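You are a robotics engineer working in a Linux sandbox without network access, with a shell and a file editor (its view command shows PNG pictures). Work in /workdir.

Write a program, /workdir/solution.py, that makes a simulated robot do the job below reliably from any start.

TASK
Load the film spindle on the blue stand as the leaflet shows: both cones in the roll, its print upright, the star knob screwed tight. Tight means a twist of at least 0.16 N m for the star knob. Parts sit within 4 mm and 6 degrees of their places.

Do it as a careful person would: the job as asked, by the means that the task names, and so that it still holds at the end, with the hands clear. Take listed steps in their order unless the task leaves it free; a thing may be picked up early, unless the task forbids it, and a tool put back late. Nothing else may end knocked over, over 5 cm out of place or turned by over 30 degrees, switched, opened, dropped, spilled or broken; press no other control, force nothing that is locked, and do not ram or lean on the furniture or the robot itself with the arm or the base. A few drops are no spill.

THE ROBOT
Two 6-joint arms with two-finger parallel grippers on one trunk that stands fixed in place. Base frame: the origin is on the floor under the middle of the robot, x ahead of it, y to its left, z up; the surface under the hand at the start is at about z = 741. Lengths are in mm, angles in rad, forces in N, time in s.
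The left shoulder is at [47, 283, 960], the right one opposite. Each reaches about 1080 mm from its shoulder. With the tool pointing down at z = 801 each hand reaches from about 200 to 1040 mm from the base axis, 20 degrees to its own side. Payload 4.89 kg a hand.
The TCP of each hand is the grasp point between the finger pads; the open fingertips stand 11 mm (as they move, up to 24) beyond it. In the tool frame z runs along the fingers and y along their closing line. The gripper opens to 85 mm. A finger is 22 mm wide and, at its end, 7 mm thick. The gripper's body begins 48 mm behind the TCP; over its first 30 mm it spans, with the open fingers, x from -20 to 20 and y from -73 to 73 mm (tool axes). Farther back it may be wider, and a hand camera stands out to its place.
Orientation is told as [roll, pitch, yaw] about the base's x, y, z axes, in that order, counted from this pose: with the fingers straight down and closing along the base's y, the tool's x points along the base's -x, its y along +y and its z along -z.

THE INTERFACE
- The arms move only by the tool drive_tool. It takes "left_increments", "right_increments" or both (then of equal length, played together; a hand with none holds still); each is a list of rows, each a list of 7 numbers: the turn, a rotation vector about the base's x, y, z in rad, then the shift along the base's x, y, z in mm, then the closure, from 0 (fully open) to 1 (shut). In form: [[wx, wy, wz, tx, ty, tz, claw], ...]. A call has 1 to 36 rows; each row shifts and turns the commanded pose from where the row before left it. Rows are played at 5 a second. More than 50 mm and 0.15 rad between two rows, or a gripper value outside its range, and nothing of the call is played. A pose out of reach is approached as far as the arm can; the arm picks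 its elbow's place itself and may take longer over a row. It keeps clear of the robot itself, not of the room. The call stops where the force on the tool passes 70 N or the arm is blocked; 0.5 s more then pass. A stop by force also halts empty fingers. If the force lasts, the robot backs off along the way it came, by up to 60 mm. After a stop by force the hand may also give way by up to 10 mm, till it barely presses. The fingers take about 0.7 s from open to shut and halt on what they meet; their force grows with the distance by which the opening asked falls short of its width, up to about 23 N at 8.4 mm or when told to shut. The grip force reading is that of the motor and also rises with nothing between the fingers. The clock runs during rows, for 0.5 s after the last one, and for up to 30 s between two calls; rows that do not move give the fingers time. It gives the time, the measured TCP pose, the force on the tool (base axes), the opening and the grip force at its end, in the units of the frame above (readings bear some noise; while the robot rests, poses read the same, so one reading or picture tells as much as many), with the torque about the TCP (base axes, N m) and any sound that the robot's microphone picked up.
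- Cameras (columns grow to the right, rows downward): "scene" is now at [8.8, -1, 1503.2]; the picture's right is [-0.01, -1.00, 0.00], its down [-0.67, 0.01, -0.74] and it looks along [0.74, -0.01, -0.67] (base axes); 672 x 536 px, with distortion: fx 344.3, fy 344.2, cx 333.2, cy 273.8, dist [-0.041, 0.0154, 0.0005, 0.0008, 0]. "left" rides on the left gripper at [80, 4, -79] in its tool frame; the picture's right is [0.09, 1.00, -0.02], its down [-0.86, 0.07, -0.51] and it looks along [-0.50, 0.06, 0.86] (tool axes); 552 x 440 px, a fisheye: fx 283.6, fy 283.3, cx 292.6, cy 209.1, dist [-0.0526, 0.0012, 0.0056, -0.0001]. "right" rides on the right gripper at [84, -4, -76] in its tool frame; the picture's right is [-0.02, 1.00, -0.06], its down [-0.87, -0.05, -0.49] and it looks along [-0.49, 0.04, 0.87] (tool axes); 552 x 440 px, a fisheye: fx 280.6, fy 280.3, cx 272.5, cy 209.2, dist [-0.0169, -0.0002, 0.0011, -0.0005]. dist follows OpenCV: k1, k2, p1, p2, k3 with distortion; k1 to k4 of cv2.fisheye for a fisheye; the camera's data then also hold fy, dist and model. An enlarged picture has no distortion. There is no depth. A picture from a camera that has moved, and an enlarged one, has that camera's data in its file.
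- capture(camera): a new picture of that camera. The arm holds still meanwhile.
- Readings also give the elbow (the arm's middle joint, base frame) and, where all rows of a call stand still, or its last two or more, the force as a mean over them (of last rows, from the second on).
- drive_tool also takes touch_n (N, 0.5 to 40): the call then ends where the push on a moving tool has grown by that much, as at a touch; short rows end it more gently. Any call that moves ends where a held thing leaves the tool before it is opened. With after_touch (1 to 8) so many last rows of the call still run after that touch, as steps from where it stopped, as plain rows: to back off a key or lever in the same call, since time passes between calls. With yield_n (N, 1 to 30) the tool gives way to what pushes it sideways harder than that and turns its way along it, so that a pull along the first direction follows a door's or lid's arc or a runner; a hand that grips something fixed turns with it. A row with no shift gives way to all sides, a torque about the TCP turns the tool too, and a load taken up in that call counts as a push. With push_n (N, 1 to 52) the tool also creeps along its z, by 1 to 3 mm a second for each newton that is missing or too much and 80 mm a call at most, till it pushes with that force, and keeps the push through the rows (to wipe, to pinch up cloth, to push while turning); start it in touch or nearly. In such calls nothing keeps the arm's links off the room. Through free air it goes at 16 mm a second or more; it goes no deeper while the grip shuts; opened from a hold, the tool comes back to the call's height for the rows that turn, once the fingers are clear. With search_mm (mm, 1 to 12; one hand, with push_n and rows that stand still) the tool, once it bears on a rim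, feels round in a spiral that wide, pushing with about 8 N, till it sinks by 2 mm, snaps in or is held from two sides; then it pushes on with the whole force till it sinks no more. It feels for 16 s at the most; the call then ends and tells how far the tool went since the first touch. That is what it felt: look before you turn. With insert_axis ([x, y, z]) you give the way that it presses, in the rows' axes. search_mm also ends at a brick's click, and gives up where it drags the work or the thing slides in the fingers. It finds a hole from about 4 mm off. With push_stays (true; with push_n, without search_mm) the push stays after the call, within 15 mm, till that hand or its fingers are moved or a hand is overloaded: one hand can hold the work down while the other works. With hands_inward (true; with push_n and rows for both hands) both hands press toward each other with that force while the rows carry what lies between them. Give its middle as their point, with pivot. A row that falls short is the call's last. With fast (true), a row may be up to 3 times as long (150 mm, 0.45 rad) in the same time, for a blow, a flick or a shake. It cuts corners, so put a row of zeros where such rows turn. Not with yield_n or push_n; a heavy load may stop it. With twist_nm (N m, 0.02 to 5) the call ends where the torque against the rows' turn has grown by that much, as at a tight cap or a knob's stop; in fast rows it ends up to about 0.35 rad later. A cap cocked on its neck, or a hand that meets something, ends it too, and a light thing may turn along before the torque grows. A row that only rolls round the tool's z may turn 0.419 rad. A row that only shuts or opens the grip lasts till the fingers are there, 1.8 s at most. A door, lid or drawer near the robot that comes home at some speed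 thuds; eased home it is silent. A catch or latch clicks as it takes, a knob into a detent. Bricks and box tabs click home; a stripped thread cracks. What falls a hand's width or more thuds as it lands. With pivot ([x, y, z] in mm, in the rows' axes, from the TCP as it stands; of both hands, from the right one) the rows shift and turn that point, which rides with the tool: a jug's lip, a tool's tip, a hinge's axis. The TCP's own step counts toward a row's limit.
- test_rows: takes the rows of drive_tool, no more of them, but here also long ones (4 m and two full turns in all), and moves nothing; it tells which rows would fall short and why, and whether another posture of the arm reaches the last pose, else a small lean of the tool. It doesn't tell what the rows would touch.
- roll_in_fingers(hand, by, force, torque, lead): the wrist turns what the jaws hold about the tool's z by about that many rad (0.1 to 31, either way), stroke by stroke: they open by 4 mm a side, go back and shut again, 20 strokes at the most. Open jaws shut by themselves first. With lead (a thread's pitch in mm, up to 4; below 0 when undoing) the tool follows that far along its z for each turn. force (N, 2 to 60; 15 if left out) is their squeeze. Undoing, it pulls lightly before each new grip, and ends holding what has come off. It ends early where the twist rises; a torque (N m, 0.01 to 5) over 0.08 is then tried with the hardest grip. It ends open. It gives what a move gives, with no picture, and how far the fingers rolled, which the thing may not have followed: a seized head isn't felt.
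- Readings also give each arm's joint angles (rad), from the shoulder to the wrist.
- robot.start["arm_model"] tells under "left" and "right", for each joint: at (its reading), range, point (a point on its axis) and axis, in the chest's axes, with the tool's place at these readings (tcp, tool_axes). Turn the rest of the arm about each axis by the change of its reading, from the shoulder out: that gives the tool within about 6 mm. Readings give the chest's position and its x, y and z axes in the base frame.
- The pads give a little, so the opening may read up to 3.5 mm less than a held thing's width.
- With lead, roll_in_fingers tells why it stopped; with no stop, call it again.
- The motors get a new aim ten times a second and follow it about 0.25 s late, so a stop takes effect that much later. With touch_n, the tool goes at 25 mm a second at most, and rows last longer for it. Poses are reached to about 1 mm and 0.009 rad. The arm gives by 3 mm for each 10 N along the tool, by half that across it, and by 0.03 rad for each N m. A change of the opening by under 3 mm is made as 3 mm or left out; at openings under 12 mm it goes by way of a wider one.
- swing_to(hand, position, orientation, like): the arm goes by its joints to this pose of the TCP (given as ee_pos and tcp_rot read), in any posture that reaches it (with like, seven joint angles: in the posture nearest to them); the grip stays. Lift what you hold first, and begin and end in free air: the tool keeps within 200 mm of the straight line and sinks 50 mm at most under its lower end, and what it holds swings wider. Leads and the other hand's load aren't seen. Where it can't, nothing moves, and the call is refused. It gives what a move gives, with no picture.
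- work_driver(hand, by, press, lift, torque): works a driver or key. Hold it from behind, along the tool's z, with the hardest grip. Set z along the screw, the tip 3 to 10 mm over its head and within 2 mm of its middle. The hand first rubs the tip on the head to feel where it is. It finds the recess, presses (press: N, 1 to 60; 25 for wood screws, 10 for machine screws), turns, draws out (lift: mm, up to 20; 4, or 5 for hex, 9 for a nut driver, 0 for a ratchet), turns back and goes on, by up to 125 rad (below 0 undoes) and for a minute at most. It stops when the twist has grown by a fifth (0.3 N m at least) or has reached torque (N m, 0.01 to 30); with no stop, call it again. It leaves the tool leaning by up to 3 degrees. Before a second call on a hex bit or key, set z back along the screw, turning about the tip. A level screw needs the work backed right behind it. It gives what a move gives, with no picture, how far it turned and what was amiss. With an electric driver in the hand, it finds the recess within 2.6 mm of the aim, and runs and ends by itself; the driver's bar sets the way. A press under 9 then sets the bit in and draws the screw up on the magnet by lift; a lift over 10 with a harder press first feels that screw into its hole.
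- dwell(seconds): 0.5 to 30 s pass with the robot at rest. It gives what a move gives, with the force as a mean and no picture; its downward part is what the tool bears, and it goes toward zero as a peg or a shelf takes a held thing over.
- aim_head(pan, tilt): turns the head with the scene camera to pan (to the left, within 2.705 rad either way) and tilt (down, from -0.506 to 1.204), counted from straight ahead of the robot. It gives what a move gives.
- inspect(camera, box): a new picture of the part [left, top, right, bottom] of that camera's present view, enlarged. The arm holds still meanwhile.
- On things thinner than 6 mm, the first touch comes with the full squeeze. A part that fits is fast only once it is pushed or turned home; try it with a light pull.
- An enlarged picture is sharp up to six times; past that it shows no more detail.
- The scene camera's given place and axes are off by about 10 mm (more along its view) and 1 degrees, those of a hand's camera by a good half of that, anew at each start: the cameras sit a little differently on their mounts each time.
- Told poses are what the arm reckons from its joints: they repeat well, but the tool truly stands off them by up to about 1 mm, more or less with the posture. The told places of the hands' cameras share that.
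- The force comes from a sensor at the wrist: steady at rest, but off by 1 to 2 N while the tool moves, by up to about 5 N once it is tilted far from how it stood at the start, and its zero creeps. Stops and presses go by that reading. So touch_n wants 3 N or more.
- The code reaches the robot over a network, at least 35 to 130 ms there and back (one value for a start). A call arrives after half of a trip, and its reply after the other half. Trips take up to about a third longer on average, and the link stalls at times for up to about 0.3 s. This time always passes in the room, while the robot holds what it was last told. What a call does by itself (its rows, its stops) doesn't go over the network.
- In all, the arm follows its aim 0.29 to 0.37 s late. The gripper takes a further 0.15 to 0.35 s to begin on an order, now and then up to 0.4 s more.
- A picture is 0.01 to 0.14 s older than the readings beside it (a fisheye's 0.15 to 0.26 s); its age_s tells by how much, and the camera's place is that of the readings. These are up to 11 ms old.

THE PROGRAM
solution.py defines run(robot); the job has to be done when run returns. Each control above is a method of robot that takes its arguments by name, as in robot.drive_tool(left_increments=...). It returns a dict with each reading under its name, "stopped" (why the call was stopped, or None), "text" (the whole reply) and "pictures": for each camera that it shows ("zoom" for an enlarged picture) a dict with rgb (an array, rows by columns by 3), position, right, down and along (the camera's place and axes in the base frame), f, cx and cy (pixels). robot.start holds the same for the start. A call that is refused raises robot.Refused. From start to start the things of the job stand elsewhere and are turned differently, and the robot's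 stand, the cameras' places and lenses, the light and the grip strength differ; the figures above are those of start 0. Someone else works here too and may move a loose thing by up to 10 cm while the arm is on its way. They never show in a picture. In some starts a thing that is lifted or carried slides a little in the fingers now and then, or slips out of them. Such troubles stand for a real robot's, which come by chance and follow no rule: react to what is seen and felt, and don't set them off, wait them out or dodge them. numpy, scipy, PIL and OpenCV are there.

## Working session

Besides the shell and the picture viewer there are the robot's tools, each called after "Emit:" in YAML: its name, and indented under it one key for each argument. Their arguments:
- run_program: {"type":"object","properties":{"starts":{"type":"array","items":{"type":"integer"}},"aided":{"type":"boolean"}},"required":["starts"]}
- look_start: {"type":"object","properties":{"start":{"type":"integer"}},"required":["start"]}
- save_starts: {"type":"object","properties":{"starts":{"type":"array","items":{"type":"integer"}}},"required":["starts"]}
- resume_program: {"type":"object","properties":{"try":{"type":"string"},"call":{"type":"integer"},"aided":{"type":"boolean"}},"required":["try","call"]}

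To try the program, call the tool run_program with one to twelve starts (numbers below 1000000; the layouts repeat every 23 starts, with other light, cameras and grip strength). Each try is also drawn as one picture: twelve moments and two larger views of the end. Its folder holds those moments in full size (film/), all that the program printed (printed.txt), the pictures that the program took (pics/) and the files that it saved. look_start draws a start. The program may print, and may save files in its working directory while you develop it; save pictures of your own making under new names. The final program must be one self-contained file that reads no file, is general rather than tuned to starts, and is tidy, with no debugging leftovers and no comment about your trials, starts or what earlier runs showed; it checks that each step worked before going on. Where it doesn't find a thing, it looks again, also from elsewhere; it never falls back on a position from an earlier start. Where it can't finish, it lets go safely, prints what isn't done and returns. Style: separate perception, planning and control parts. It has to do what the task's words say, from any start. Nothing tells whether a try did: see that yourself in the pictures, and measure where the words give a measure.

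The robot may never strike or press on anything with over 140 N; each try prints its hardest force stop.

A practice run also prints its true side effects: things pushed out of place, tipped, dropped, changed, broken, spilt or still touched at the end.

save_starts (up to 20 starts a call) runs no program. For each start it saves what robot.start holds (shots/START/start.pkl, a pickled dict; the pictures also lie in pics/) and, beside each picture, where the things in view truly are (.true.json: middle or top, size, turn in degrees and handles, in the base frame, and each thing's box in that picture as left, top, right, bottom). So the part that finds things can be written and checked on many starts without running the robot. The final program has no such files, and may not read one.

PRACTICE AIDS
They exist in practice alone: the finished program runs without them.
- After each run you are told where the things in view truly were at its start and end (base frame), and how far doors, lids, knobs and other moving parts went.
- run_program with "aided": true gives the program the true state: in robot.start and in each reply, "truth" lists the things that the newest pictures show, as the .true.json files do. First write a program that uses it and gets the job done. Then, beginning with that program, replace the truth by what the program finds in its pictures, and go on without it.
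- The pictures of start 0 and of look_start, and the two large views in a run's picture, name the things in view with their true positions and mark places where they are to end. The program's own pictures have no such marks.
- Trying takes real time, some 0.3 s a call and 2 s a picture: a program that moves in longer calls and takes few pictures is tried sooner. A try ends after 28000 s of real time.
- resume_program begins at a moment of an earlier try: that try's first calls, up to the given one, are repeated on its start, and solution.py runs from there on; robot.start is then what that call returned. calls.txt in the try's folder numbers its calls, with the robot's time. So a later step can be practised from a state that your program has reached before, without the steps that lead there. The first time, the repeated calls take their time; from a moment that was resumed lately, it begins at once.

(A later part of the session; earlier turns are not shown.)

```bash
cd /workdir && cat src/50_job.py dev/hooks.py
```

```text
class Job:
    """Runs the leaflet's steps, checking each."""
    TRIES = 7
    THREAD_PITCH, MOST_TURNS = 1.5, 10
    SNUG_TWIST, TIGHT_TWIST = 0.11, 0.24
    # Offsets (ahead, aside, turn) for further tries when a part does not go on at once.
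    NUDGES = [(0, 0, 0), (0, 0, 0), (1, 0, 0), (-1, 0, 0), (0, 1, 0), (0, -1, 0), (0, 0, 1), (0, 0, -1),
              (-1, 0, 1), (1, 0, -1), (2, 0, 0), (-2, 0, 0)]

    def __init__(self, robot):
        self.bench = Bench()
        self.body = Body(robot, self.bench)
        self.planner, self.lookout = self.body.planner, Lookout(self.body, self.bench)

    def stand(self, arm):
        return self.lookout.stands[arm.side]

    # ---- taking a part

    def take(self, arm, thing, grip):
        """Has a last look at the thing, then grips it."""
        self.body.park(but=arm)
        arm.open(grip.opening)
        self.body.travel(arm, grip.stand_off)
        seen = self.lookout.measure_loose(arm, thing)
        grip = grip._replace(thing=seen if grip.thing is thing else seen.inverted)
        arm.move(grip.above)
        if arm.feel(grip.pose, 4):
            if arm.pose.pos[2] > grip.pose.pos[2] + 3:
                raise Trouble(f"the fingers met something on their way down to the {thing.shape.name}")
            arm.move(arm.pose.shifted(UP))
        arm.shut()
        self.bench.forget(thing)
        if abs(arm.hand.opening - grip.width) > 4:
            raise Trouble(f"the fingers did not get the {thing.shape.name}")
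        closing = arm.pose.rot[:, 1]
        arm.hold(grip.thing.shifted(closing * ((arm.pose.pos - grip.pose.pos) @ closing)))

    def set_down(self, arm, put):
        self.body.travel(arm, put.pose.shifted(30 * UP))
        arm.feel(put.pose.shifted(-8 * UP), 4)
        self.bench.note([arm.load])
        self.body.let_go(arm)

    def fetch(self, step, trusting):
        """Takes the step's part with a grip that serves for fitting it, laying it anew first if need be."""
        for _ in range(4):
            thing, examined = self.lookout.locate(step.shape, trusting)
            direct = self.planner.fitting(step, thing)
            transfer = direct or self.planner.detour(step, thing)
            if not transfer:
                break
            arm, grip = self.body.arms[transfer.take.side], transfer.take
            if not examined:
                thing = self.lookout.confirm(arm, thing)
                grip = grip._replace(thing=thing)
            self.take(arm, thing, grip)
            if direct:
                return arm, transfer.put
            self.set_down(arm, transfer.put)
            trusting = False
        raise Trouble(f"no arm can bring the {step.name} to the stand")

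    # ---- fitting a part

    def aligned(self, arm, foot, twist=0.0):
        """The tool's pose that holds the part upright on foot, the spindle square with its socket."""
        load = arm.load
        pose = arm.pose.turned(np.cross(load.axis, UP), load.bottom).shifted(foot - load.bottom)
        if load.shape is not SPINDLE:
            return pose
        least = wrap(self.stand(arm).yaw - load.yaw, SPINDLE.period) + twist
        poses = [pose.turned(UP * angle, foot) for angle in (least, least - np.sign(least) * SPINDLE.period)]
        costs = [self.planner.cost(arm.side, each, arm.hand.opening) for each in poses]
        return poses[int(abs(least) > 10 * DEG and costs[1] + 2 < costs[0])]

    def start_on(self, arm, step, put):
        """Carries the part over the stand and starts it into the socket or onto the spindle."""
        stand, is_spindle = self.stand(arm), step.shape is SPINDLE
        mouth = stand.top if is_spindle else seated(STEPS[0], stand).top
        depth, play = {SPINDLE: (7, 0.7), KNOB: (3, 1.3)}.get(step.shape, (10, 3))
        self.body.travel(arm, put.pose.shifted(mouth + 18 * UP - put.pose.apply(arm.held.bottom)))
        for ahead, aside, twist in self.NUDGES:
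            nudge = turn(UP * put.azimuth) @ (ahead, aside, 0) * play
            for _ in range(4):
                foot = np.append(self.lookout.measure_axis(arm, self.lookout.measure_load(arm)), mouth[2] + 7)
                before, hover = arm.pose, self.aligned(arm, foot + nudge, 3 * DEG * twist)
                arm.move(hover, stride=20)
                change = hover.apply(HAND_EYE) - before.apply(HAND_EYE)
                if norm(change if is_spindle else change[:2]) < 8:
                    break
            arm.trim(foot + nudge - arm.load.bottom)
            home = arm.pose.shifted(-UP * (7 + depth))
            blocked = arm.feel(home, 3.5, stride=min(play * 1.5, 3))
            if blocked and is_spindle:
                arm.stir(foot, 2.5)
                blocked = arm.feel(arm.pose.at_height(home.pos[2]), 3.5, stride=1)
            if not blocked:
                return
            arm.move(hover)
        raise Trouble(f"the {step.name} does not go on")

    def slide_home(self, arm, step):
        seat = seated(step, self.stand(arm)).bottom
        for force in (6, 8, 10, 12):
            arm.feel(arm.pose.shifted(UP * (seat[2] - 4 - arm.load.bottom[2])), force)
            if arm.load.bottom[2] < seat[2] + 1.5:
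                return
            arm.move(arm.pose.shifted(3 * UP))
            self.lookout.measure_load(arm)
            arm.move(self.aligned(arm, np.append(seat[:2], arm.load.bottom[2])))
        arm.feel(arm.pose.shifted(-8 * UP), 5)

    def put_on(self, step, trusting):
        """Fetches the part and puts it on; one that does not go on is set down again."""
        arm, put = self.fetch(step, trusting)
        try:
            self.start_on(arm, step, put)
        except Trouble:
            back = arm.held and self.planner.detour(step, arm.load, {put: 0.0})
            if back:
                self.set_down(arm, back.put)
            raise
        if step.shape is KNOB:
            self.start_thread(arm, put)
        else:
            self.slide_home(arm, step)

    # ---- screwing the knob down

    def start_thread(self, arm, put):
        """Turns the knob back on the spindle's tip, then forward till the thread has it."""
        arm.feel(arm.pose.shifted(-6 * UP), 3.5, stride=1)
        stroke = self.planner.stroke(arm.side, standing(KNOB, arm.load.bottom, arm.load.scale), [put.lean])
        middle = (stroke.start + stroke.end) / 2
        arm.swivel(arm.load.bottom, stroke.start - middle - wrap(arm.azimuth - middle))
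        arm.swivel(arm.load.bottom, stroke.end - stroke.start, self.THREAD_PITCH, twist_nm=self.SNUG_TWIST)

    def grip_knob(self, arm, step):
        """Measures the knob on the spindle and takes it at the start of a stroke; gives the stroke."""
        seat = seated(step, self.stand(arm))
        knob = seat.shifted(UP * (arm.load.bottom - seat.bottom if arm.held else 12))
        stroke = self.planner.stroke(arm.side, knob)
        grip = Grip(arm.side, knob, stroke.lean, (stroke.start + stroke.end) / 2)
        if not arm.held:
            self.body.travel(arm, grip.above)
        arm.open(grip.opening)
        arm.move(grip.pose)
        seen = self.lookout.measure_fitted(arm, step)
        if not seen:
            raise Trouble("the star knob is not on the spindle")
        grip = grip._replace(thing=seat.shifted(UP * (seen.bottom - seat.bottom)), azimuth=stroke.start)
        arm.move(grip.pose)
        arm.shut()
        if abs(arm.hand.opening - grip.width) > 4:
            raise Trouble("the fingers did not get the star knob")
        arm.hold(grip.thing)
        return stroke

    def tighten(self, arm):
        """Turns the knob on by small steps; tells whether it then bore the twist asked for."""
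        knob = arm.load
        arm.open(arm.hand.opening + 20)
        arm.swivel(knob.bottom, 0.15)
        idle = arm.torque(knob.bottom)
        arm.shut()
        arm.hold(knob)
        for _ in range(8):
            arm.swivel(knob.bottom, -0.05)
            if arm.torque(knob.bottom) - idle >= self.TIGHT_TWIST:
                return True
        return False

    def screw_down(self, arm, step):
        turned = 0.0
        while turned < self.MOST_TURNS * 2 * np.pi:
            stroke = self.grip_knob(arm, step)
            snug = arm.swivel(arm.load.bottom, stroke.end - stroke.start, self.THREAD_PITCH, twist_nm=self.SNUG_TWIST)
            if snug and self.is_down(arm, step, arm.load) and self.tighten(arm):
                return
            turned += max(stroke.start - stroke.end, 1)
        raise Trouble("the star knob does not get tight")

    # ---- checking

    def is_down(self, arm, step, part):
        return abs(part.bottom[2] - seated(step, self.stand(arm)).bottom[2]) < 3

    def straighten(self, arm, part):
        """Takes the spindle, which leans with that part, by its top and sets it upright."""
        top = seated(STEPS[-1], self.stand(arm)).shifted(2 * UP)
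        stroke = self.planner.stroke(arm.side, top)
        upright = Grip(arm.side, top, stroke.lean, (stroke.start + stroke.end) / 2).pose
        leaning = upright.shifted(part.axis * (1, 1, 0) * (STEPS[-1].seat - STAND.height))
        self.body.travel(arm, leaning.shifted(25 * UP))
        if not arm.feel(leaning, 4):
            arm.shut()
            arm.move(upright, stride=3)
        self.body.let_go(arm)

    def inspect(self, arm, step):
        """The step's part as it sits on the spindle, or None; a leaning spindle is set right."""
        seat, part = seated(step, self.stand(arm)), None
        for azimuth in (0, 30, -30):
            target = seat.on_axis(30) if step.shape is SPINDLE else seat.middle
            self.body.face(arm, target, azimuth, 35, 150 + 1.5 * step.shape.radius)
            part = self.lookout.measure_fitted(arm, step)
            if part and self.is_down(arm, step, part):
                if slope(part.axis) < 1.2 * DEG:
                    break
                self.straighten(arm, part)
            elif azimuth:
                break
        return part

    # ---- the steps

    def working_arm(self):
        return min(self.body.arms.values(), key=lambda arm: norm(arm.pose.pos - self.bench.stand.top))

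    def free_hands(self):
        for arm in self.body.arms.values():
            if arm.closure > 0:
                self.body.let_go(arm)

    def fit(self, step):
        part = None
        for attempt in range(self.TRIES):
            tight = step.shape is not KNOB
            try:
                if tight or not part:
                    self.put_on(step, trusting=attempt == 0)
                if not tight:
                    self.screw_down(self.working_arm(), step)
                    tight = True
            except Trouble as trouble:
                print(f"Trouble: {trouble}.")
            self.free_hands()
            arm = self.working_arm()
            part = self.inspect(arm, step)
            if part and tight and self.is_down(arm, step, part):
                self.bench.stack.append(seated(step, self.bench.stand))
                return
        raise Trouble(f"the {step.name} could not be fitted")


def run(robot):
    job = Job(robot)
    try:
        job.lookout.prepare()
        for step in STEPS:
            job.fit(step)
        print("Done: the spindle is loaded and the star knob is tight.")
    except Trouble as trouble:
        print(f"Stopped: {trouble}. Not done: {', '.join(step.name for step in STEPS[len(job.bench.stack):])}.")
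    job.body.park()


# ======== development hooks (not part of the final program)
import pickle as _pk, traceback as _tb, sys as _sys
np.set_printoptions(precision=1,suppress=True,linewidth=250)
_LOG=[]; _TR=open('trace.txt','w'); _S={'t':0,'job':None,'truth':None}
def _say(*a): print(f"[{_S['t']:.0f}]",*a,file=_TR,flush=True)
def _where():
    f=_sys._getframe(2); n=[]
    while f:
        if f.f_code.co_qualname.startswith(('Job.','Lookout.','Body.')) and f.f_code.co_name!='go' and '<' not in f.f_code.co_qualname: n.append(f.f_code.co_name)
        f=f.f_back
    return '<'.join(n[:2])
_call=Link.call
def _c(self,control,**a):
    r=_call(self,control,**a); _S['t']=r.get('time',_S['t'])
    if r.get('truth'): _S['truth']=r['truth']
    if control in('capture','inspect'):
        P=list(r['pictures'].values())[0]; P['id']=len(_LOG)
        _LOG.append(dict(cam=a['camera'],tag=_where(),t=_S['t'],pic={**P,'rgb':cv2.imencode('.png',P['rgb'])[1]},truth=r.get('truth'),fits=[],
            state={k:v for k,v in self.readings.items() if k not in('pictures','text','arm_model','truth')}))
        _S['truth']=r.get('truth')
    elif control=='drive_tool':
        h=list(a)[0].split('_')[0]; g={k:v for k,v in a.items() if 'incr' not in k}
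        _say('  mv',_where(),h[0],len(list(a.values())[0]),g or '','p',r[h+'_ee_pos'],'r',r[h+'_tcp_rot'],'F',r[h+'_ft_force'],'Tz',r[h+'_ft_torque'][2],'w',r[h+'_grip_width'],(r['stopped'] or '')[:34],r.get('heard') or '')
    return r
Link.call=_c
_BASE=(STAND,HOLDER,SPINDLE,PULLEY,PLATE,ROLL,DISC,KNOB,LEAFLET)
def _nm(t): return t.shape.name+('' if t.shape in _BASE else '~')
def _enc(t): return ('hand',t.pose.rot,t.pose.pos,t.opening) if isinstance(t,Hand) else (_nm(t),t.pose.rot,t.pose.pos,t.scale,t.support)
def _desc(r,truth=None):
    tr=[t for t in truth or [] if t['name'].split()[-1]==r.shape.name.split()[-1]]
    tr=min(tr,key=lambda t:norm(r.middle-t['centre'])) if tr else None
    return ' '.join(map(str,(_nm(r),f'sup {r.support:.2f}','at',r.bottom,f'slope {slope(r.axis)/DEG:.1f}>{bearing(r.axis)/DEG:.0f}',f'yaw {r.yaw/DEG:.1f}' if r.shape.period else '',
                 *(('| err',r.middle-tr['centre'],'tilt',tr['tilt'],f"dyaw {wrap(r.yaw-tr['yaw']*DEG,r.shape.period)/DEG:.1f}" if r.shape.period else '') if tr else ()))))
_solve=EdgeFit.solve
def _s(self):
    r=_solve(self)
    for v in self.views:
        i=v.picture.get('id')
        if i is None: return r
        _LOG[i]['fits'].append(dict(guess=_enc(self.guess),fit=_enc(r),cam=(v.camera.rot,v.camera.pos),frame=(self.frame.rot,self.frame.pos),spread=self.spread.sum(0),blockers=[_enc(b) for b in (*v.blockers,*self.blockers)]))
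    if _LOG[i]['cam']!='scene' and len(self.views)==1: _say('  fit',i,_where(),_desc(r,_LOG[i]['truth']),'d',r.bottom-self.guess.bottom)
    return r
EdgeFit.solve=_s
_fs=find_stray
def find_stray(views,*a):
    r=_fs(views,*a); _say('STRAY',[v.picture['id'] for v in views],a[-1].middle,_desc(r,_S['truth'])); return r
_rf=read_foot
def read_foot(v,s):
    r=_rf(v,s); _say('  foot',f'{wrap(r.yaw-s.yaw,np.pi/2)/DEG:.0f}' if r is not s else 'unclear'); return r
def _bench(b): return dict(stand=_enc(b.stand),loose=[_enc(t) for t in b.loose],stack=[_enc(t) for t in b.stack],leaflet=b.leaflet and _enc(b.leaflet),table=b.table,z=b.z,scale=b.scale)
_cal=calibrate
def calibrate(s,g):
    e,st=_cal(s,g); _say('CAL',len(s),e.pos,turn_between(np.eye(3),e.rot)/DEG*10,st.bottom,f'{st.yaw/DEG:.1f} {st.scale:.4f}'); return e,st
def _planned(name):
    f=getattr(Planner,name)
    def g(self,step,thing,*a):
        t=f(self,step,thing,*a)
        if _sys._getframe(1).f_code.co_name!='detour':
            _LOG[-1]['plan']=dict(_bench(self.bench),thing=_enc(thing))
            _say('PLAN',name,len(_LOG)-1,_desc(thing),t and f'-> {t.cost:.1f} {t.take.side} {_nm(t.take.thing)} lean {t.take.lean/DEG:.0f} az {wrap(t.take.azimuth)/DEG:.0f} spot {t.take.spot} to {_desc(t.put.thing)} az {wrap(t.put.azimuth)/DEG:.0f}')
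        return t
    setattr(Planner,name,g)
_planned('fitting'); _planned('detour')
_tq=Arm.torque
def _q(self,p):
    r=_tq(self,p); _say(f'  torque {r:.3f}'); return r
Arm.torque=_q
_sk=Planner.stroke
def _k(self,*a):
    r=_sk(self,*a); _say('  stroke',np.array(r)/DEG); return r
Planner.stroke=_k
_ti=Trouble.__init__
def _tin(self,m): _ti(self,m); _say('TROUBLE',m)
Trouble.__init__=_tin
_run=run
def run(robot):
    try: _run(robot)
    finally: _pk.dump(_LOG,open('log.pkl','wb')); _say('END')
```

```bash
cd /workdir && cat src/20_fit.py src/22_find.py
```

```text
# =============================================================================
# Perception
# =============================================================================

class View:
    """A picture and its camera; error is how far the camera truly sits from its told place."""

    def __init__(self, picture, error=Pose(), blockers=()):
        self.picture, self.blockers = picture, blockers
        axes = np.column_stack([picture[name] for name in ("right", "down", "along")])
        self.told = Pose(Rotation.from_matrix(axes).as_matrix(), picture["position"])
        self.camera = self.told @ error
        self.size = np.array(picture["rgb"].shape[1::-1])
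        self.slopes, self.maps = {}, None

    def project(self, points):
        lens, local = self.picture, self.camera.local(points)
        flat, depth = local[..., :2], np.maximum(local[..., 2:], 1.0)
        if lens.get("model") == "fisheye":
            angle = np.arctan2(norm(flat)[..., None], depth)
            flat = unit(flat) * angle * np.polyval([*lens["dist"][::-1], 1], angle ** 2)
        else:
            k1, k2 = lens.get("dist", (0, 0))[:2]
            flat = flat / depth
            flat = flat * np.polyval([k2, k1, 1], norm(flat)[..., None] ** 2)
        return flat * (lens["f"], lens.get("fy", lens["f"])) + (lens["cx"], lens["cy"])

    def shows(self, points):
        pixels = self.project(points)
        return ((pixels > 3) & (pixels < self.size - 4)).all(-1)

    def sees(self, points, blockers=()):
        """Which points lie in the picture, hidden neither by the camera's own hand nor by the blockers."""
        seen = self.shows(points)
        for blocker in (*self.blockers, *blockers):
            seen[seen] = ~blocker.hides(points[seen], self.camera.pos)
        return seen

    def pixel_size(self, point):
        return self.camera.local(point)[2] / self.picture["f"]

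    def sample(self, image, points):
        """What an image of this view holds at a grid of points."""
        return cv2.remap(image, self.project(points).astype(np.float32), None, cv2.INTER_LINEAR)

    def edge_strength(self, pixels, normals, offsets, blur):
        """How clearly an edge runs across each normal at each offset; about 1 is faint."""
        blur = round(float(np.clip(blur, 0.9, 12)), 1)
        if blur not in self.slopes:
            smooth = cv2.GaussianBlur(np.sqrt(self.picture["rgb"].astype(np.float32) + 12), (0, 0), blur)
            slopes = [cv2.Sobel(smooth, -1, 1 - k, k, scale=blur / 8) for k in (0, 1)]
            grain = np.median(norm(slopes[0][::5, ::5]))
            self.slopes[blur] = [slope / max(3.5 * grain, 0.12) for slope in slopes]
        grid = (pixels[:, None] + offsets[:, None] * normals[:, None]).astype(np.float32)
        du, dv = (cv2.remap(slope, grid, None, cv2.INTER_LINEAR) for slope in self.slopes[blur])
        nu, nv = normals.T[..., None, None]
        return np.maximum(norm(du * nu + dv * nv) - 1.5 * norm(dv * nu - du * nv), 0)


class EdgeFit:
    """Lays a thing's edges on those in some views.

    spread tells how unsure the guess is: shifts along and turns about the axes
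    of frame, then the scale. The unknowns are counted in units of their spread.
    """

    def __init__(self, views, guess, frame, spread, blockers=()):
        self.views, self.guess, self.frame, self.blockers = views, guess, frame, blockers
        self.spread = np.diag(spread)[np.array(spread) > 0]
        self.unknowns = np.zeros(len(self.spread))
        self.pixel_sizes = [view.pixel_size(guess.middle) for view in views]
        self.pixel = max(self.pixel_sizes)

    def moved(self, points, unknowns):
        change = unknowns @ self.spread
        return (self.frame @ Pose.of(change)).apply(self.frame.local(points) * (1 + change[6]))

    def thing(self):
        change = self.unknowns @ self.spread
        pose = Pose(turn(self.frame.rot @ change[3:6]) @ self.guess.pose.rot,
                    self.moved(self.guess.pose.pos, self.unknowns))
        return replace(self.guess, pose=pose, scale=self.guess.scale * (1 + change[6]))

    def outline(self, view):
        """The edges' pixels in a view, their normals, and how each unknown moves them along these."""
        thing = self.thing()
        points, directions = thing.edges(view.camera.pos)
        seen = view.sees(points, self.blockers)
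        points, directions = points[seen], directions[seen]
        pixels = view.project(points)
        normals = unit(view.project(points + 0.1 * directions) - pixels)[:, ::-1] * (1, -1)
        guessed = self.guess.pose.apply(thing.pose.local(points) * self.guess.scale / thing.scale)
        rates = [np.sum((view.project(self.moved(guessed, self.unknowns + step)) - pixels) * normals, 1) / 0.01
                 for step in 0.01 * np.eye(len(self.unknowns))]
        return pixels, normals, np.array(rates).T

    def strength(self, outlines, offsets, blur):
        return np.vstack([view.edge_strength(pixels, normals, offsets / size, blur / size)
                          for view, size, (pixels, normals, _) in zip(self.views, self.pixel_sizes, outlines)
                          if len(pixels)])

    def search(self, outlines, rates, share):
        """Tries many changes at once, closing in on those that meet the most edges."""
        step = max(2.5 * share * np.percentile(norm(rates), 90), 4 * self.pixel) / 40
        strength = self.strength(outlines, np.arange(-50, 51) * step, step)
        merit = cv2.GaussianBlur(cv2.dilate(strength / (strength + 2), np.ones((1, 3))), (9, 1), 1.5)
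        merit[:, [0, -1]] = 0
        random, count = np.random.default_rng(0), len(self.unknowns)
        best = np.zeros((1, count))
        for width in (1.1, 0.3, 0.12, 0.05):
            tries = best[random.integers(len(best), size=1500)] + random.normal(0, width * share, (1500, count))
            tries = np.vstack([best, tries])
            places = np.rint(tries @ rates.T / step + 50).astype(int).clip(0, 100)
            scores = merit[np.arange(len(rates)), places].mean(1) - 0.003 * norm(self.unknowns + tries) ** 2
            best = tries[np.argsort(-scores)[:25]]
        self.unknowns = self.unknowns + best[0]

    def refine(self, outlines, rates, reach):
        """Draws the edges onto the nearest clear ones; gives the share that then agree."""
        offsets = np.linspace(-2, 2, 41) * reach
        strength = self.strength(outlines, offsets, 0.2)
        peak = (strength > np.roll(strength, 1, 1)) & (strength >= np.roll(strength, -1, 1)) & (strength > 0.8)
        peak[:, [0, -1]] = False
        liking = peak * np.sqrt(strength) * np.exp(-0.5 * (offsets / reach) ** 2)
        rows, chosen = np.arange(len(rates)), liking.argmax(1)
        gaps, trust = offsets[chosen], peak[rows, chosen] * ramp(strength[rows, chosen], 0.5, 2)
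        noise, step = max(0.5, 1.5 * self.pixel), np.zeros(len(self.unknowns))
        for _ in range(6):
            weights = trust / (1 + ((gaps - rates @ step) / (0.5 * reach)) ** 2) ** 2 / noise ** 2
            weighted = rates.T * weights
            step = np.linalg.solve(weighted @ rates + np.eye(len(step)), weighted @ gaps - self.unknowns)
        self.unknowns = self.unknowns + step
        return float(np.mean(trust * (np.abs(gaps - rates @ step) < reach)))

    def solve(self):
        support, fine = 0.0, max(0.5, 0.9 * self.pixel)
        stages = [(self.search, 1.0), (self.search, 0.3)] + [(self.refine, k * fine) for k in (2.5, 1.5, 1, 1)]
        for stage, width in stages:
            outlines = [self.outline(view) for view in self.views]
            rates = np.vstack([rates * size for (_, _, rates), size in zip(outlines, self.pixel_sizes)])
            if len(rates) < 25:
                return replace(self.guess, support=0.0)
            support = stage(outlines, rates, width)
        return replace(self.thing(), support=support)


def measure(views, guess, shift, height=0.0, tilt=0.0, yaw=3 * DEG, scale=0.0, blockers=()):
    """Measures a thing, given how unsure each figure of the guess is; height counts along its axis."""
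    spread = [shift, shift, height, tilt, tilt, yaw if guess.shape.period else 0, scale]
    pivot = guess.bottom if slope(guess.axis) < DEG else guess.middle
    return EdgeFit(views, guess, Pose(guess.frame.rot, pivot), spread, blockers).solve()


def clearest(things):
    return max(things, key=lambda thing: thing.support)


def colour_maps(view, table_points):
    """For each colour of the job, how well each pixel matches it (0 to 1).

    The picture is first balanced on the green of the work top, seen at table_points.
    """
    smooth = cv2.GaussianBlur(view.picture["rgb"], (0, 0), 1.0).astype(np.float32) + 1
    columns, rows = view.project(table_points[view.shows(table_points)]).astype(int).T
    seen = smooth[rows, columns] if len(rows) else smooth.reshape(-1, 3)
    greenness = seen[:, 1] / seen[:, ::2].max(1)
    top = np.median(seen[greenness >= np.percentile(greenness, 50)], 0)
    hue, saturation, value = cv2.split(cv2.cvtColor(smooth / top * np.float32([0.83, 1, 0.85]), cv2.COLOR_RGB2HSV))

    def tint(middle, width, least):
        return ramp(np.abs(wrap(hue - middle, 360)), width + 10, width) * ramp(saturation, 0.7 * least, least)

    table = tint(127, 40, 0.12) * ramp(value, 0.25, 0.4) * ramp(value, 1.5, 1.35) * ramp(smooth.min(2), 240, 225)
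    return {"table": table, "blue": tint(218, 26, 0.3) * ramp(value, 0.3, 0.5),
            "red": tint(2, 23, 0.5), "yellow": tint(43, 23, 0.53), "wood": tint(30, 20, 0.22),
            "black": (1 - table) * ramp(value, 0.85, 0.7) * ramp(saturation, 0.55, 0.4),
            "white": (1 - table) * ramp(value, 0.85, 1.05) * ramp(saturation, 0.36, 0.26)}


def opened(mask, size):
    """The mask without what is narrower than size."""
    return cv2.morphologyEx(np.uint8(mask), cv2.MORPH_OPEN, np.ones((size, size)))


class Ground:
    """A level grid over a region, on which pictures are seen as from straight above."""
    CELL = 2.0

    def __init__(self, corners):
        low, high = np.min(corners, 0), np.max(corners, 0)
        self.xy = np.stack(np.meshgrid(*(np.arange(low[k], high[k], self.CELL) for k in (0, 1))), -1)
        self.region = self.within(corners)

    def within(self, corners):
        cells = np.rint((np.asarray(corners)[:, :2] - self.xy[0, 0]) / self.CELL).astype(np.int32)
        return cv2.fillConvexPoly(np.zeros(self.xy.shape[:2], np.uint8), cv2.convexHull(cells), 1) > 0

    def points(self, z):
        return np.dstack([self.xy, np.full(self.xy.shape[:2], z)])

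    def colour(self, views, name, z):
        points = self.points(z)
        for view in views:
            view.maps = view.maps or colour_maps(view, points[self.region][::7])
        return np.max([view.sample(view.maps[name], points) for view in views], 0)

    def ring_mean(self, values, inner, outer):
        steps = np.arange(-(outer // self.CELL), outer // self.CELL + 1) * self.CELL
        radius = np.hypot(*np.meshgrid(steps, steps))
        ring = ((radius >= inner) & (radius <= outer)).astype(np.float32)
        return cv2.filter2D(values, -1, ring / ring.sum(), borderType=cv2.BORDER_CONSTANT)

    def largest_patch(self, mask):
        """The places on the border of the largest patch in mask, or None."""
        borders = cv2.findContours(opened(mask & self.region, 3), cv2.RETR_EXTERNAL, cv2.CHAIN_APPROX_NONE)[0]
        if not borders:
            return None
        columns, rows = max(borders, key=cv2.contourArea)[:, 0].T
        return self.xy[rows, columns]


def find_table(view, z):
    """The corners of the work top ahead of the robot, just inside its rim."""
    ground = Ground(list(product((300, 1300), (-900, 900))))
    border = ground.largest_patch(ground.colour([view], "table", z) > 0.5)
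    if border is None:
        return None
    corners = cv2.convexHull(border.astype(np.float32))[:, 0]
    return corners - 8 * np.sign(corners - border.mean(0))


def find_leaflet(views, table, z):
    """The leaflet, as a block behind the edge on which it stands, or None."""
    ground = Ground(table)
    paper = cv2.morphologyEx(ground.colour(views, "white", z), cv2.MORPH_CLOSE, np.ones((5, 5)))
    border = ground.largest_patch(paper > 0.4)
    if border is None or np.ptp(border[:, 1]) < 200:
        return None
    across = np.unique(border[:, 1])
    front = np.array([border[border[:, 1] == y, 0].min() for y in across])
    on_line = max((np.abs(front - front[k] - slope * (across - across[k])) < 5
                   for k in range(0, len(across), 5) for slope in np.arange(-0.6, 0.6, 0.02)), key=np.sum)
    line, middle = np.polyfit(across[on_line], front[on_line], 1), np.mean(np.percentile(across[on_line], (2, 98)))
    back = unit(np.array([1, -line[0], 0]))
    return standing(LEAFLET, (np.polyval(line, middle), middle, z) + back * LEAFLET.radius, 1.0, bearing(back))


# How a resting thing shows from above: its colour fills one ring, at that height, and not the other.
Look = namedtuple("Look", "colour height filled empty")
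LOOKS = {
    STAND: Look("blue", 9, (0, 80), (105, 120)),
    HOLDER: Look("wood", 15, (0, 42), (60, 72)),
    ROLL: Look("white", 124, (38, 48), (0, 32)),
    PLATE: Look("black", 26, (0, 64), (67, 78)),
    PLATE.inverted: Look("black", 12, (0, 64), (67, 78)),
    PULLEY: Look("yellow", 6, (8, 26), (31, 40)),
    DISC: Look("red", 4, (8, 21), (25, 33)),
    KNOB: Look("yellow", 15, (6, 21), (29, 37)),
    KNOB.inverted: Look("yellow", 6, (6, 21), (29, 37)),
}


def yaw_from_patch(shape, offsets, weights):
    """The turn of a square or a star, from where its colour reaches out."""
    if not shape.period:
        return 0.0
    order, angles = round(2 * np.pi / shape.period), np.arange(360) * DEG
    own = np.sum(max(shape.layers, key=lambda layer: layer.r0).outline(angles) * np.exp(1j * order * angles))
    near = np.abs(norm(offsets) / shape.radius - 1.1) < 0.35
    return np.angle(np.sum(weights[near] * np.exp(1j * order * bearing(offsets[near]))) / own) / order


def best_view(views, thing):
    return min(views, key=lambda view: norm(view.project(thing.middle) - view.size / 2))


def fit_spindle(view, holder, blockers=()):
    """The spindle as it stands in its holder, the foot square with it."""
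    guess = standing(SPINDLE, holder.on_axis(HOLDER.height - SPINDLE.layers[0].z1), holder.scale, holder.yaw)
    return measure([view], guess, 0.5, tilt=0.5 * DEG, yaw=0, blockers=[holder, *blockers])


def read_foot(view, spindle):
    """The spindle, spun as the lower edges of its square foot show where they stand out."""
    half, pixel = SPINDLE.layers[0].r0, view.pixel_size(spindle.bottom)
    edge = np.linspace((half, -0.85 * half, 0), (half, 0.85 * half, 0), 15) * spindle.scale

    def contrast(face):
        points = face.pose.apply(edge)
        if (view.camera.pos - points[0]) @ face.pose.rot[:, 0] < 0:
            return 0.0
        pixels = view.project(points)
        run = pixels[-1] - pixels[0]
        normals = np.tile(unit(run)[::-1] * (1, -1), (len(edge), 1))
        strength = view.edge_strength(pixels, normals, np.linspace(-0.8, 0.8, 25) / pixel, 0.12 / pixel)
        return np.sqrt(strength).mean(0).max() * abs(run[0]) * pixel / 10

    contrasts = np.reshape([contrast(spindle.spun(angle * DEG)) for angle in range(360)], (4, 90)).sum(0)
    return spindle.spun(contrasts.argmax() * DEG) if contrasts.max() > 2.1 else spindle


def read_print(views, thing, blockers):
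    """Tells a roll from one upside down by its black ink, which lies toward the top of the label."""
    if thing.shape.name != ROLL.name:
        return thing
    angles, heights = np.meshgrid(np.arange(360) * DEG, np.arange(4.0, ROLL.height - 3))
    wall = thing.pose.apply(ROLL.layers[0].rim(heights, angles) * thing.scale)
    outward, balance = unit(wall[0] - thing.on_axis(heights[0, 0])), 0.0
    for view in views:
        facing = np.sum(outward * unit(view.camera.pos - wall), -1) > 0.35
        seen = facing & view.sees(wall.reshape(-1, 3), blockers).reshape(facing.shape)
        red = view.sample(view.picture["rgb"], wall)[..., 0] + 1.0
        ink = ramp(red / np.percentile(red, 70, axis=0), 0.7, 0.5) * (seen & seen[::-1])
        balance += np.sum(ink * np.clip((heights - ROLL.height / 2) / 25, -1, 1))
    return replace(thing, shape=ROLL.inverted if balance < -50 else ROLL)


def find_things(views, ground, z, scale, shapes=tuple(LOOKS), blockers=()):
    """The things that stand at height z within the ground's region, clearest first."""
    found = []
    for shape in shapes:
        look = LOOKS[shape]
        colour = ground.colour(views, look.colour, z + look.height * scale)
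        match = (ground.ring_mean(colour, *np.multiply(look.filled, scale))
                 - ground.ring_mean(colour, *np.multiply(look.empty, scale))) * ground.region
        for _ in range(4):
            if match.max() < 0.45:
                break
            foot = np.append(ground.xy[np.unravel_index(match.argmax(), match.shape)], z)
            offsets = ground.xy - foot[:2]
            guess = standing(shape, foot, scale, yaw_from_patch(shape, offsets, colour))
            thing = measure([best_view(views, guess)], guess, 3, 0, 0.5 * DEG, 5 * DEG, 0.03, blockers)
            found.append((thing.support + 0.3 * match.max(), thing))
            match[norm(offsets) < 1.5 * shape.radius] = 0
    things = []
    for _, thing in sorted(found, key=lambda each: -each[0]):
        apart = (norm(thing.bottom - other.bottom) > 0.6 * (thing.shape.radius + other.shape.radius) for other in things)
        if thing.support > 0.4 and all(apart):
            things.append(thing)
    spindles = [fit_spindle(best_view(views, thing), thing, blockers) for thing in things if thing.shape is HOLDER]
    things = [read_print(views, thing, [*blockers, *(set(things) - {thing})]) for thing in things]
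    return things + [spindle for spindle in spindles if spindle.support > 0.25]
```

```bash
cd /workdir && cat src/23_stray.py src/24_calib.py; cat dev/ed.py dev/tr.sh dev/show.py dev/why.py; ls runs | tail -5; ls runs/024_start5
```

```text
def unexplained(view, ground, z, known, shape):
    """Two masks on the ground: where the view seems to show a part of that shape, and where one could be."""
    def shown(things):
        seen = view.sees(ground.points(z).reshape(-1, 3), things).reshape(ground.region.shape)
        return cv2.erode(opened(seen, 7), np.ones((5, 5))) > 0

    plain = {STAND}  # things against which the part stands out
    if shape in (SPINDLE, ROLL):
        match = ground.colour([view], "table", z) + ground.colour([view], "blue", z) < 0.5
    else:
        match = ground.colour([view], LOOKS[shape].colour, z) > 0.3
        plain |= {PLATE, PLATE.inverted} - {shape, shape.inverted}
    clear = shown([thing for thing in known if thing.shape not in plain])
    bare = clear & shown([thing for thing in known if thing.shape in plain - {STAND}])
    seeming = match & clear & ground.region
    return opened(seeming, 3) > opened(seeming, int(2.5 * shape.radius / ground.CELL)), match | ~bare


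def stray_spots(view, ground, z, known, shape):
    """Places where the view may show a part of that shape, each with the area that it covers."""
    own, _ = unexplained(view, ground, z, known, shape)
    _, _, sizes, middles = cv2.connectedComponentsWithStats(own.astype(np.uint8))
    spots, eye = [], view.camera.pos
    for area, middle in zip(sizes[1:, cv2.CC_STAT_AREA] * ground.CELL ** 2, middles[1:]):
        if area > 0.3 * shape.radius * max(shape.radius, shape.height):
            behind = np.append(ground.xy[0, 0] + middle * ground.CELL, z)
            level = max([z] + [thing.middle[2] for thing in known if thing.hides(behind[None], eye)[0]])
            rise = level + min(shape.radius, shape.height / 2) - z
            spots.append((area, behind + (eye - behind) * rise / (eye[2] - z)))
    return spots


def rough_poses(views, ground, z, known, guess, count=8):
    """Some unlike poses round the guess in which the thing keeps within what the views may show of it."""
    skin = 0.95 * guess.scale * (guess.shape.skin - UP * guess.shape.height / 2)
    penalties = []
    for view in views:
        gaps = [cv2.distanceTransform(np.uint8(~mask), cv2.DIST_L2, 3).clip(0, 99)
                for mask in unexplained(view, ground, z, known, guess.shape)]
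        penalties.append(0.3 * np.log1p(gaps[0]) + np.log1p(gaps[1]))

    def misfit(middles, turns):
        points = middles[:, None] + skin @ turns.transpose(0, 2, 1)
        lowest = points[..., 2].min(1) - z
        total = np.maximum(-0.05 * lowest, 0.001 * lowest)
        for view, penalty in zip(views, penalties):
            rays = points - view.camera.pos
            cells = ((points + rays * (z - points[..., 2:]) / rays[..., 2:])[..., :2] - ground.xy[0, 0]) / ground.CELL
            total += cv2.remap(penalty, cells.astype(np.float32), None, cv2.INTER_LINEAR, borderValue=6).mean(1)
        return total

    random, tries = np.random.default_rng(0), 150
    middles, turns = np.tile(guess.middle, (tries, 1)), Rotation.random(tries, random).as_matrix()
    misfits = misfit(middles, turns)
    for step in np.geomspace(20, 0.5, 200):
        others = (middles + random.normal(0, step, (tries, 3)),
                  turn(random.normal(0, min(step / norm(skin).max(), 0.2), (tries, 3))) @ turns)
        news = misfit(*others)
        better = news < misfits
        middles[better], turns[better], misfits[better] = others[0][better], others[1][better], news[better]
    things = []
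    for best in np.argsort(misfits):
        thing = replace(guess, pose=Pose(turns[best]))
        thing = thing.shifted(middles[best] - thing.middle)
        if all(norm(thing.axis - other.axis) > 0.4 or norm(thing.middle - other.middle) > 12 for other in things):
            things.append(thing)
    return things[:count]


def find_stray(views, ground, z, known, guess):
    """A thing that lies somewhere round the guess, any way up, from views of two or more sides."""
    shape = guess.shape

    def refined(things, shift, yaw):
        tilt = shift / max(shape.radius, shape.height / 2)
        return clearest(measure(views, thing, shift, 1.5 * shift, tilt, yaw, blockers=known) for thing in things)

    best = refined(rough_poses(views, ground, z, known, guess), 3, 10 * DEG)
    reverse = replace(best.inverted, shape=shape)
    if shape.radius > shape.height / 2:
        widest = np.mean(max(shape.layers, key=lambda layer: layer.r0)[:2])
        reverse = reverse.shifted(best.on_axis(widest) - reverse.on_axis(widest))
    spins = np.linspace(0, shape.period, 5, endpoint=False) if shape.period else [0]
    best = refined([end.spun(spin) for end in (best, refined([reverse], 3, 10 * DEG)) for spin in spins], 2, 5 * DEG)
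    best = refined([best], 0.7, 3 * DEG)
    return read_print(views, best if best.axis[2] > 0 else best.inverted, known)


def calibrate(sightings, guess):
    """A hand camera's mounting error and the stand, from sightings (view, stand as fitted in it)."""
    face = STAND.layers[0].z1

    def unpack(unknowns):
        shift, yaw, scale = unknowns[6:9], unknowns[9], unknowns[10]
        return Pose.of(unknowns), standing(STAND, guess.bottom + shift, guess.scale + scale, guess.yaw + yaw)

    def misfit(unknowns):
        error, stand = unpack(unknowns)
        terms = [unknowns / ([5] * 3 + [0.6 * DEG] * 3 + [30, 30, 15, 5 * DEG, 0.05])]
        for view, seen in sightings:
            camera = view.told @ error
            place = camera.apply(view.camera.local(seen.on_axis(face)) * stand.scale / seen.scale)
            axes = camera.rot @ view.camera.rot.T @ seen.pose.rot
            terms += [(place - stand.on_axis(face)) / 0.5, turn_between(stand.pose.rot, axes) / (0.25 * DEG)]
        return np.concatenate(terms)

    return unpack(least_squares(misfit, np.zeros(11), x_scale="jac", loss="soft_l1", f_scale=2).x)
def sub(p,*pairs):
    p='/workdir/src/'+p; s=open(p).read()
    for a,b in zip(pairs[::2],pairs[1::2]):
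        assert s.count(a)==1,(p,a,s.count(a))
        s=s.replace(a,b)
    open(p,'w').write(s)
def between(p,a,b,new):
    p='/workdir/src/'+p; s=open(p).read(); assert s.count(a)==1,(a,s.count(a)); i=s.index(a); j=s.index(b,i) if b else len(s)
    open(p,'w').write(s[:i]+new+s[j:])
#!/bin/bash
# usage: tr.sh run before after [pattern]
grep -B$2 -A$3 -E "${4:-TROUBLE}" /workdir/runs/$1/trace.txt | sed -e 's/stopped in row \([0-9]*\) ([a-z]* hand):/STOP\1/' -e "s/'//g" -e 's/<attempt//' -e 's/, /,/g' -e 's/  */ /g' | cut -c1-${W:-190}
from lib import *
SH={s.name:s for s in (STAND,HOLDER,SPINDLE,PULLEY,PLATE,ROLL,DISC,KNOB,LEAFLET)}
SH.update({n+'~':s.inverted for n,s in list(SH.items())})
def dec(e): return Hand(Pose(e[1],e[2]),e[3]) if e[0]=='hand' else Thing(SH[e[0]],Pose(e[1],e[2]),e[3],e[4])
def load(d):
    L=pickle.load(open(glob.glob(f'/workdir/runs/*{d}/log.pkl')[-1] if '/' not in d else d,'rb'))
    return L
def view(l):
    P=dict(l['pic']); P['rgb']=cv2.imdecode(P['rgb'],1); v=View(P)
    if l['fits']: v.camera=Pose(*l['fits'][0]['cam'])
    return v
if __name__=='__main__':
    ims=[]; size=int(os.environ.get('S',480))
    for a in sys.argv[1:]:
        if 'start' in a: L=load(a); continue
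        l=L[int(a)]; best={}
        for f in l['fits']:
            if f['fit'][0] in SH and f['fit'][4]>=best.get(f['fit'][0],[0]*5)[4]: best[f['fit'][0]]=f['fit']
        hd=[dec(b) for f in l['fits'][:1] for b in f['blockers'] if b[0]=='hand']
        ims.append(draw(view(l),[] if os.environ.get('RAW') else [dec(e) for e in best.values()],hd,size,f"{a} {l['tag'][:22]} "+' '.join(f'{e[4]:.2f}' for e in best.values())))
    mont(ims,min(len(ims),1920//size),'/workdir/my/m1.png')
def bench_of(run,i):
    m=load(run)[i]['plan']; b=Bench(); b.z,b.scale,b.table=m['z'],m['scale'],m['table']; b.stand=dec(m['stand']); b.leaflet=m['leaflet'] and dec(m['leaflet'])
    b.loose=[dec(e) for e in m['loose']]; b.stack=[dec(e) for e in m['stack']]; t=dec(m['thing']); t=min(b.loose,key=lambda x:norm(x.middle-t.middle))
    return b,Planner(pickle.load(open('/workdir/shots/1/start.pkl','rb')),b),t
from show import *
b,P,t=bench_of(sys.argv[1],int(sys.argv[2])); print([(x.shape.name[-5:],x.middle[:2].round().tolist()) for x in b.things()],'leaf front',b.leaflet.bottom-270*b.leaflet.pose.rot[:,0],b.leaflet.yaw/DEG)
for side in P.arms:
  for lean in (0,20,42,-20):
    o=[]
    for az in range(-165,181,30):
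        g=Grip(side,t,lean*DEG,az*DEG); poses=P.ascent(side,g.pose)+[g.stand_off,g.stand_off.shifted(50*UP)]; ps=[P.arms[side].posture(p) for p in poses]
        if not all(ps): o.append(f'{az}:reach'); continue
        H=np.vstack([Hand(p,g.opening).points() for p in poses]); Lk=np.vstack([p.links for p in ps])
        r=min([(x.distance(H),x.shape.name[-4:]) for x in b.things() if x is not t]+[(x.distance(Lk,100)-45,x.shape.name[-4:]+'L') for x in b.things() if x is not t]); o.append(f'{az}:{r[1]}{r[0]:.0f}')
    print(side[0],lean,*o)
023_start4
023_start5
023_start8
024_start1
024_start5
calls.txt
film
film.png
log.pkl
pics
printed.txt
solution.py
trace.txt
```

```bash
cd /workdir && cat runs/024_start5/printed.txt; grep -E "PLAN|STRAY|TROUBLE" runs/024_start5/trace.txt | cut -c1-200 | head -20; cat dev/t19.py; cat dev/t20.py
```

```text
Trouble: no arm can bring the brass pulley to the stand.
Trouble: no arm can bring the brass pulley to the stand.
Trouble: no arm can bring the brass pulley to the stand.
Trouble: no arm can bring the brass pulley to the stand.
Trouble: no arm can bring the brass pulley to the stand.
Trouble: no arm can bring the brass pulley to the stand.
Trouble: no arm can bring the brass pulley to the stand.
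Stopped: the brass pulley could not be fitted. Not done: brass pulley, lower plate, film roll, upper plate, red disc, star knob.
[60] PLAN fitting 14 spindle sup 0.57 at [945.7 343.3 749.3] slope 0.9>96 yaw 33.9 -> 0.8 left spindle lean 42 az 15 spot 0 to spindle sup 0.00 at [750.  189.2 751.3] slope 0.0>0 yaw 15.3 az -4
[138] STRAY [24, 25] [963.5  -8.2 747.9] brass pulley sup 0.94 at [961.5  -6.3 742. ] slope 0.7>173 
[138] PLAN fitting 25 brass pulley sup 0.94 at [961.5  -6.3 742. ] slope 0.7>173  None
[138] PLAN detour 25 brass pulley sup 0.94 at [961.5  -6.3 742. ] slope 0.7>173  None
[138] TROUBLE no arm can bring the brass pulley to the stand
[170] STRAY [30, 31] [961.4  -6.3 747.9] brass pulley sup 0.93 at [961.5  -6.4 742. ] slope 0.8>163 
[170] PLAN fitting 31 brass pulley sup 0.93 at [961.5  -6.4 742. ] slope 0.8>163  None
[170] PLAN detour 31 brass pulley sup 0.93 at [961.5  -6.4 742. ] slope 0.8>163  None
[170] TROUBLE no arm can bring the brass pulley to the stand
[202] STRAY [36, 37] [961.4  -6.3 747.8] brass pulley sup 0.93 at [961.4  -6.3 741.9] slope 0.7>169 
[202] PLAN fitting 37 brass pulley sup 0.93 at [961.4  -6.3 741.9] slope 0.7>169  None
[202] PLAN detour 37 brass pulley sup 0.93 at [961.4  -6.3 741.9] slope 0.7>169  None
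[202] TROUBLE no arm can bring the brass pulley to the stand
[234] STRAY [42, 43] [961.3  -6.3 747.8] brass pulley sup 0.93 at [961.4  -6.3 741.9] slope 0.7>168 
[234] PLAN fitting 43 brass pulley sup 0.93 at [961.4  -6.3 741.9] slope 0.7>168  None
[234] PLAN detour 43 brass pulley sup 0.93 at [961.4  -6.3 741.9] slope 0.7>168  None
[234] TROUBLE no arm can bring the brass pulley to the stand
[266] STRAY [48, 49] [961.3  -6.3 747.8] brass pulley sup 0.88 at [961.6  -6.3 741.6] slope 0.8>163 
[266] PLAN fitting 49 brass pulley sup 0.88 at [961.6  -6.3 741.6] slope 0.8>163  None
[266] PLAN detour 49 brass pulley sup 0.88 at [961.6  -6.3 741.6] slope 0.8>163  None
from ds import *
from t9 import setup
def d(t): return f"{t.shape.name[-5:]}{'' if t.shape in (SPINDLE,PULLEY,PLATE,ROLL,DISC,KNOB) else '~'} {t.middle[:2].round()} {slope(t.axis)/DEG:.0f}>{bearing(t.axis)/DEG:.0f}"
def dt(t): return t and f'{t.cost:.1f} {t.take.side[0]} L{t.take.lean/DEG:.0f} az{wrap(t.take.azimuth)/DEG:.0f} s{t.take.spot} -> {d(t.put.thing)} az{wrap(t.put.azimuth)/DEG:.0f}'
def lay(shape,xy,tilt,toward,b):
    p=Thing(shape,Pose(tipped(toward*DEG,tilt*DEG))); p=p.shifted(np.append(xy,b.z)-(*p.middle[:2],p.points()[:,2].min())); return p if p.axis[2]>0 else p.inverted
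if __name__=='__main__':
  for n in map(int,sys.argv[1:]):
    b,P,V=setup(n); allt=list(b.loose)
    for k,poses in ((0,[(92,a) for a in (0,90,180,-45)]),(3,[(90,0),(90,180),(90,60),(180,0)]),(4,[(180,0)]),(6,[(180,0),(90,0),(40,0)])):
        s=STEPS[k]; b.stack=[seated(x,b.stand) for x in STEPS[:k]]; me=[t for t in allt if t.shape is s.shape][0]
        for tilt,to in poses:
            t=lay(s.shape,me.bottom[:2]+((-40,110) if k==0 else (0,0)),tilt,to,b); b.loose=[x for x in allt if x.shape not in [y.shape for y in STEPS[:k+1]]]+[t]
            t0=time.time(); f=P.fitting(s,t); g=None if f else P.detour(s,t); print(n,d(t),'| direct' if f else '| detour',dt(f or g),f'{time.time()-t0:.0f}s',flush=True)
from show import *
b,P,t=bench_of('024_start5',25); k=int(sys.argv[1])
for sx,sy in [((750,189),(865,-55)),((766,-49),)][k]:
    b.stand=standing(STAND,(sx,sy,b.z),1); b.stack=[seated(s,b.stand) for s in STEPS[:5]]; b.leaflet=standing(LEAFLET,(1080+270,100,b.z),1); print('stand',sx,sy)
    for x in range(1050,720,-40):
        row=''
        for y in range(400,-401,-40):
            t=standing(DISC,(x,y,b.z),1); b.loose=[t]
            if b.stand.distance(t.points())<1: row+='S'; continue
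            def ok(leans,azs): return any(np.isfinite(P.grip_cost(Grip(s,t,l*DEG,a*DEG),[t])) for a in azs for l in leans for s in P.arms)
            A=sorted(range(-165,181,15),key=abs)
            row+='.' if ok((42,20,0),A) else '+' if ok((10,31,-20,-42,-60),A) else '#'
        print(x,row,flush=True)
```

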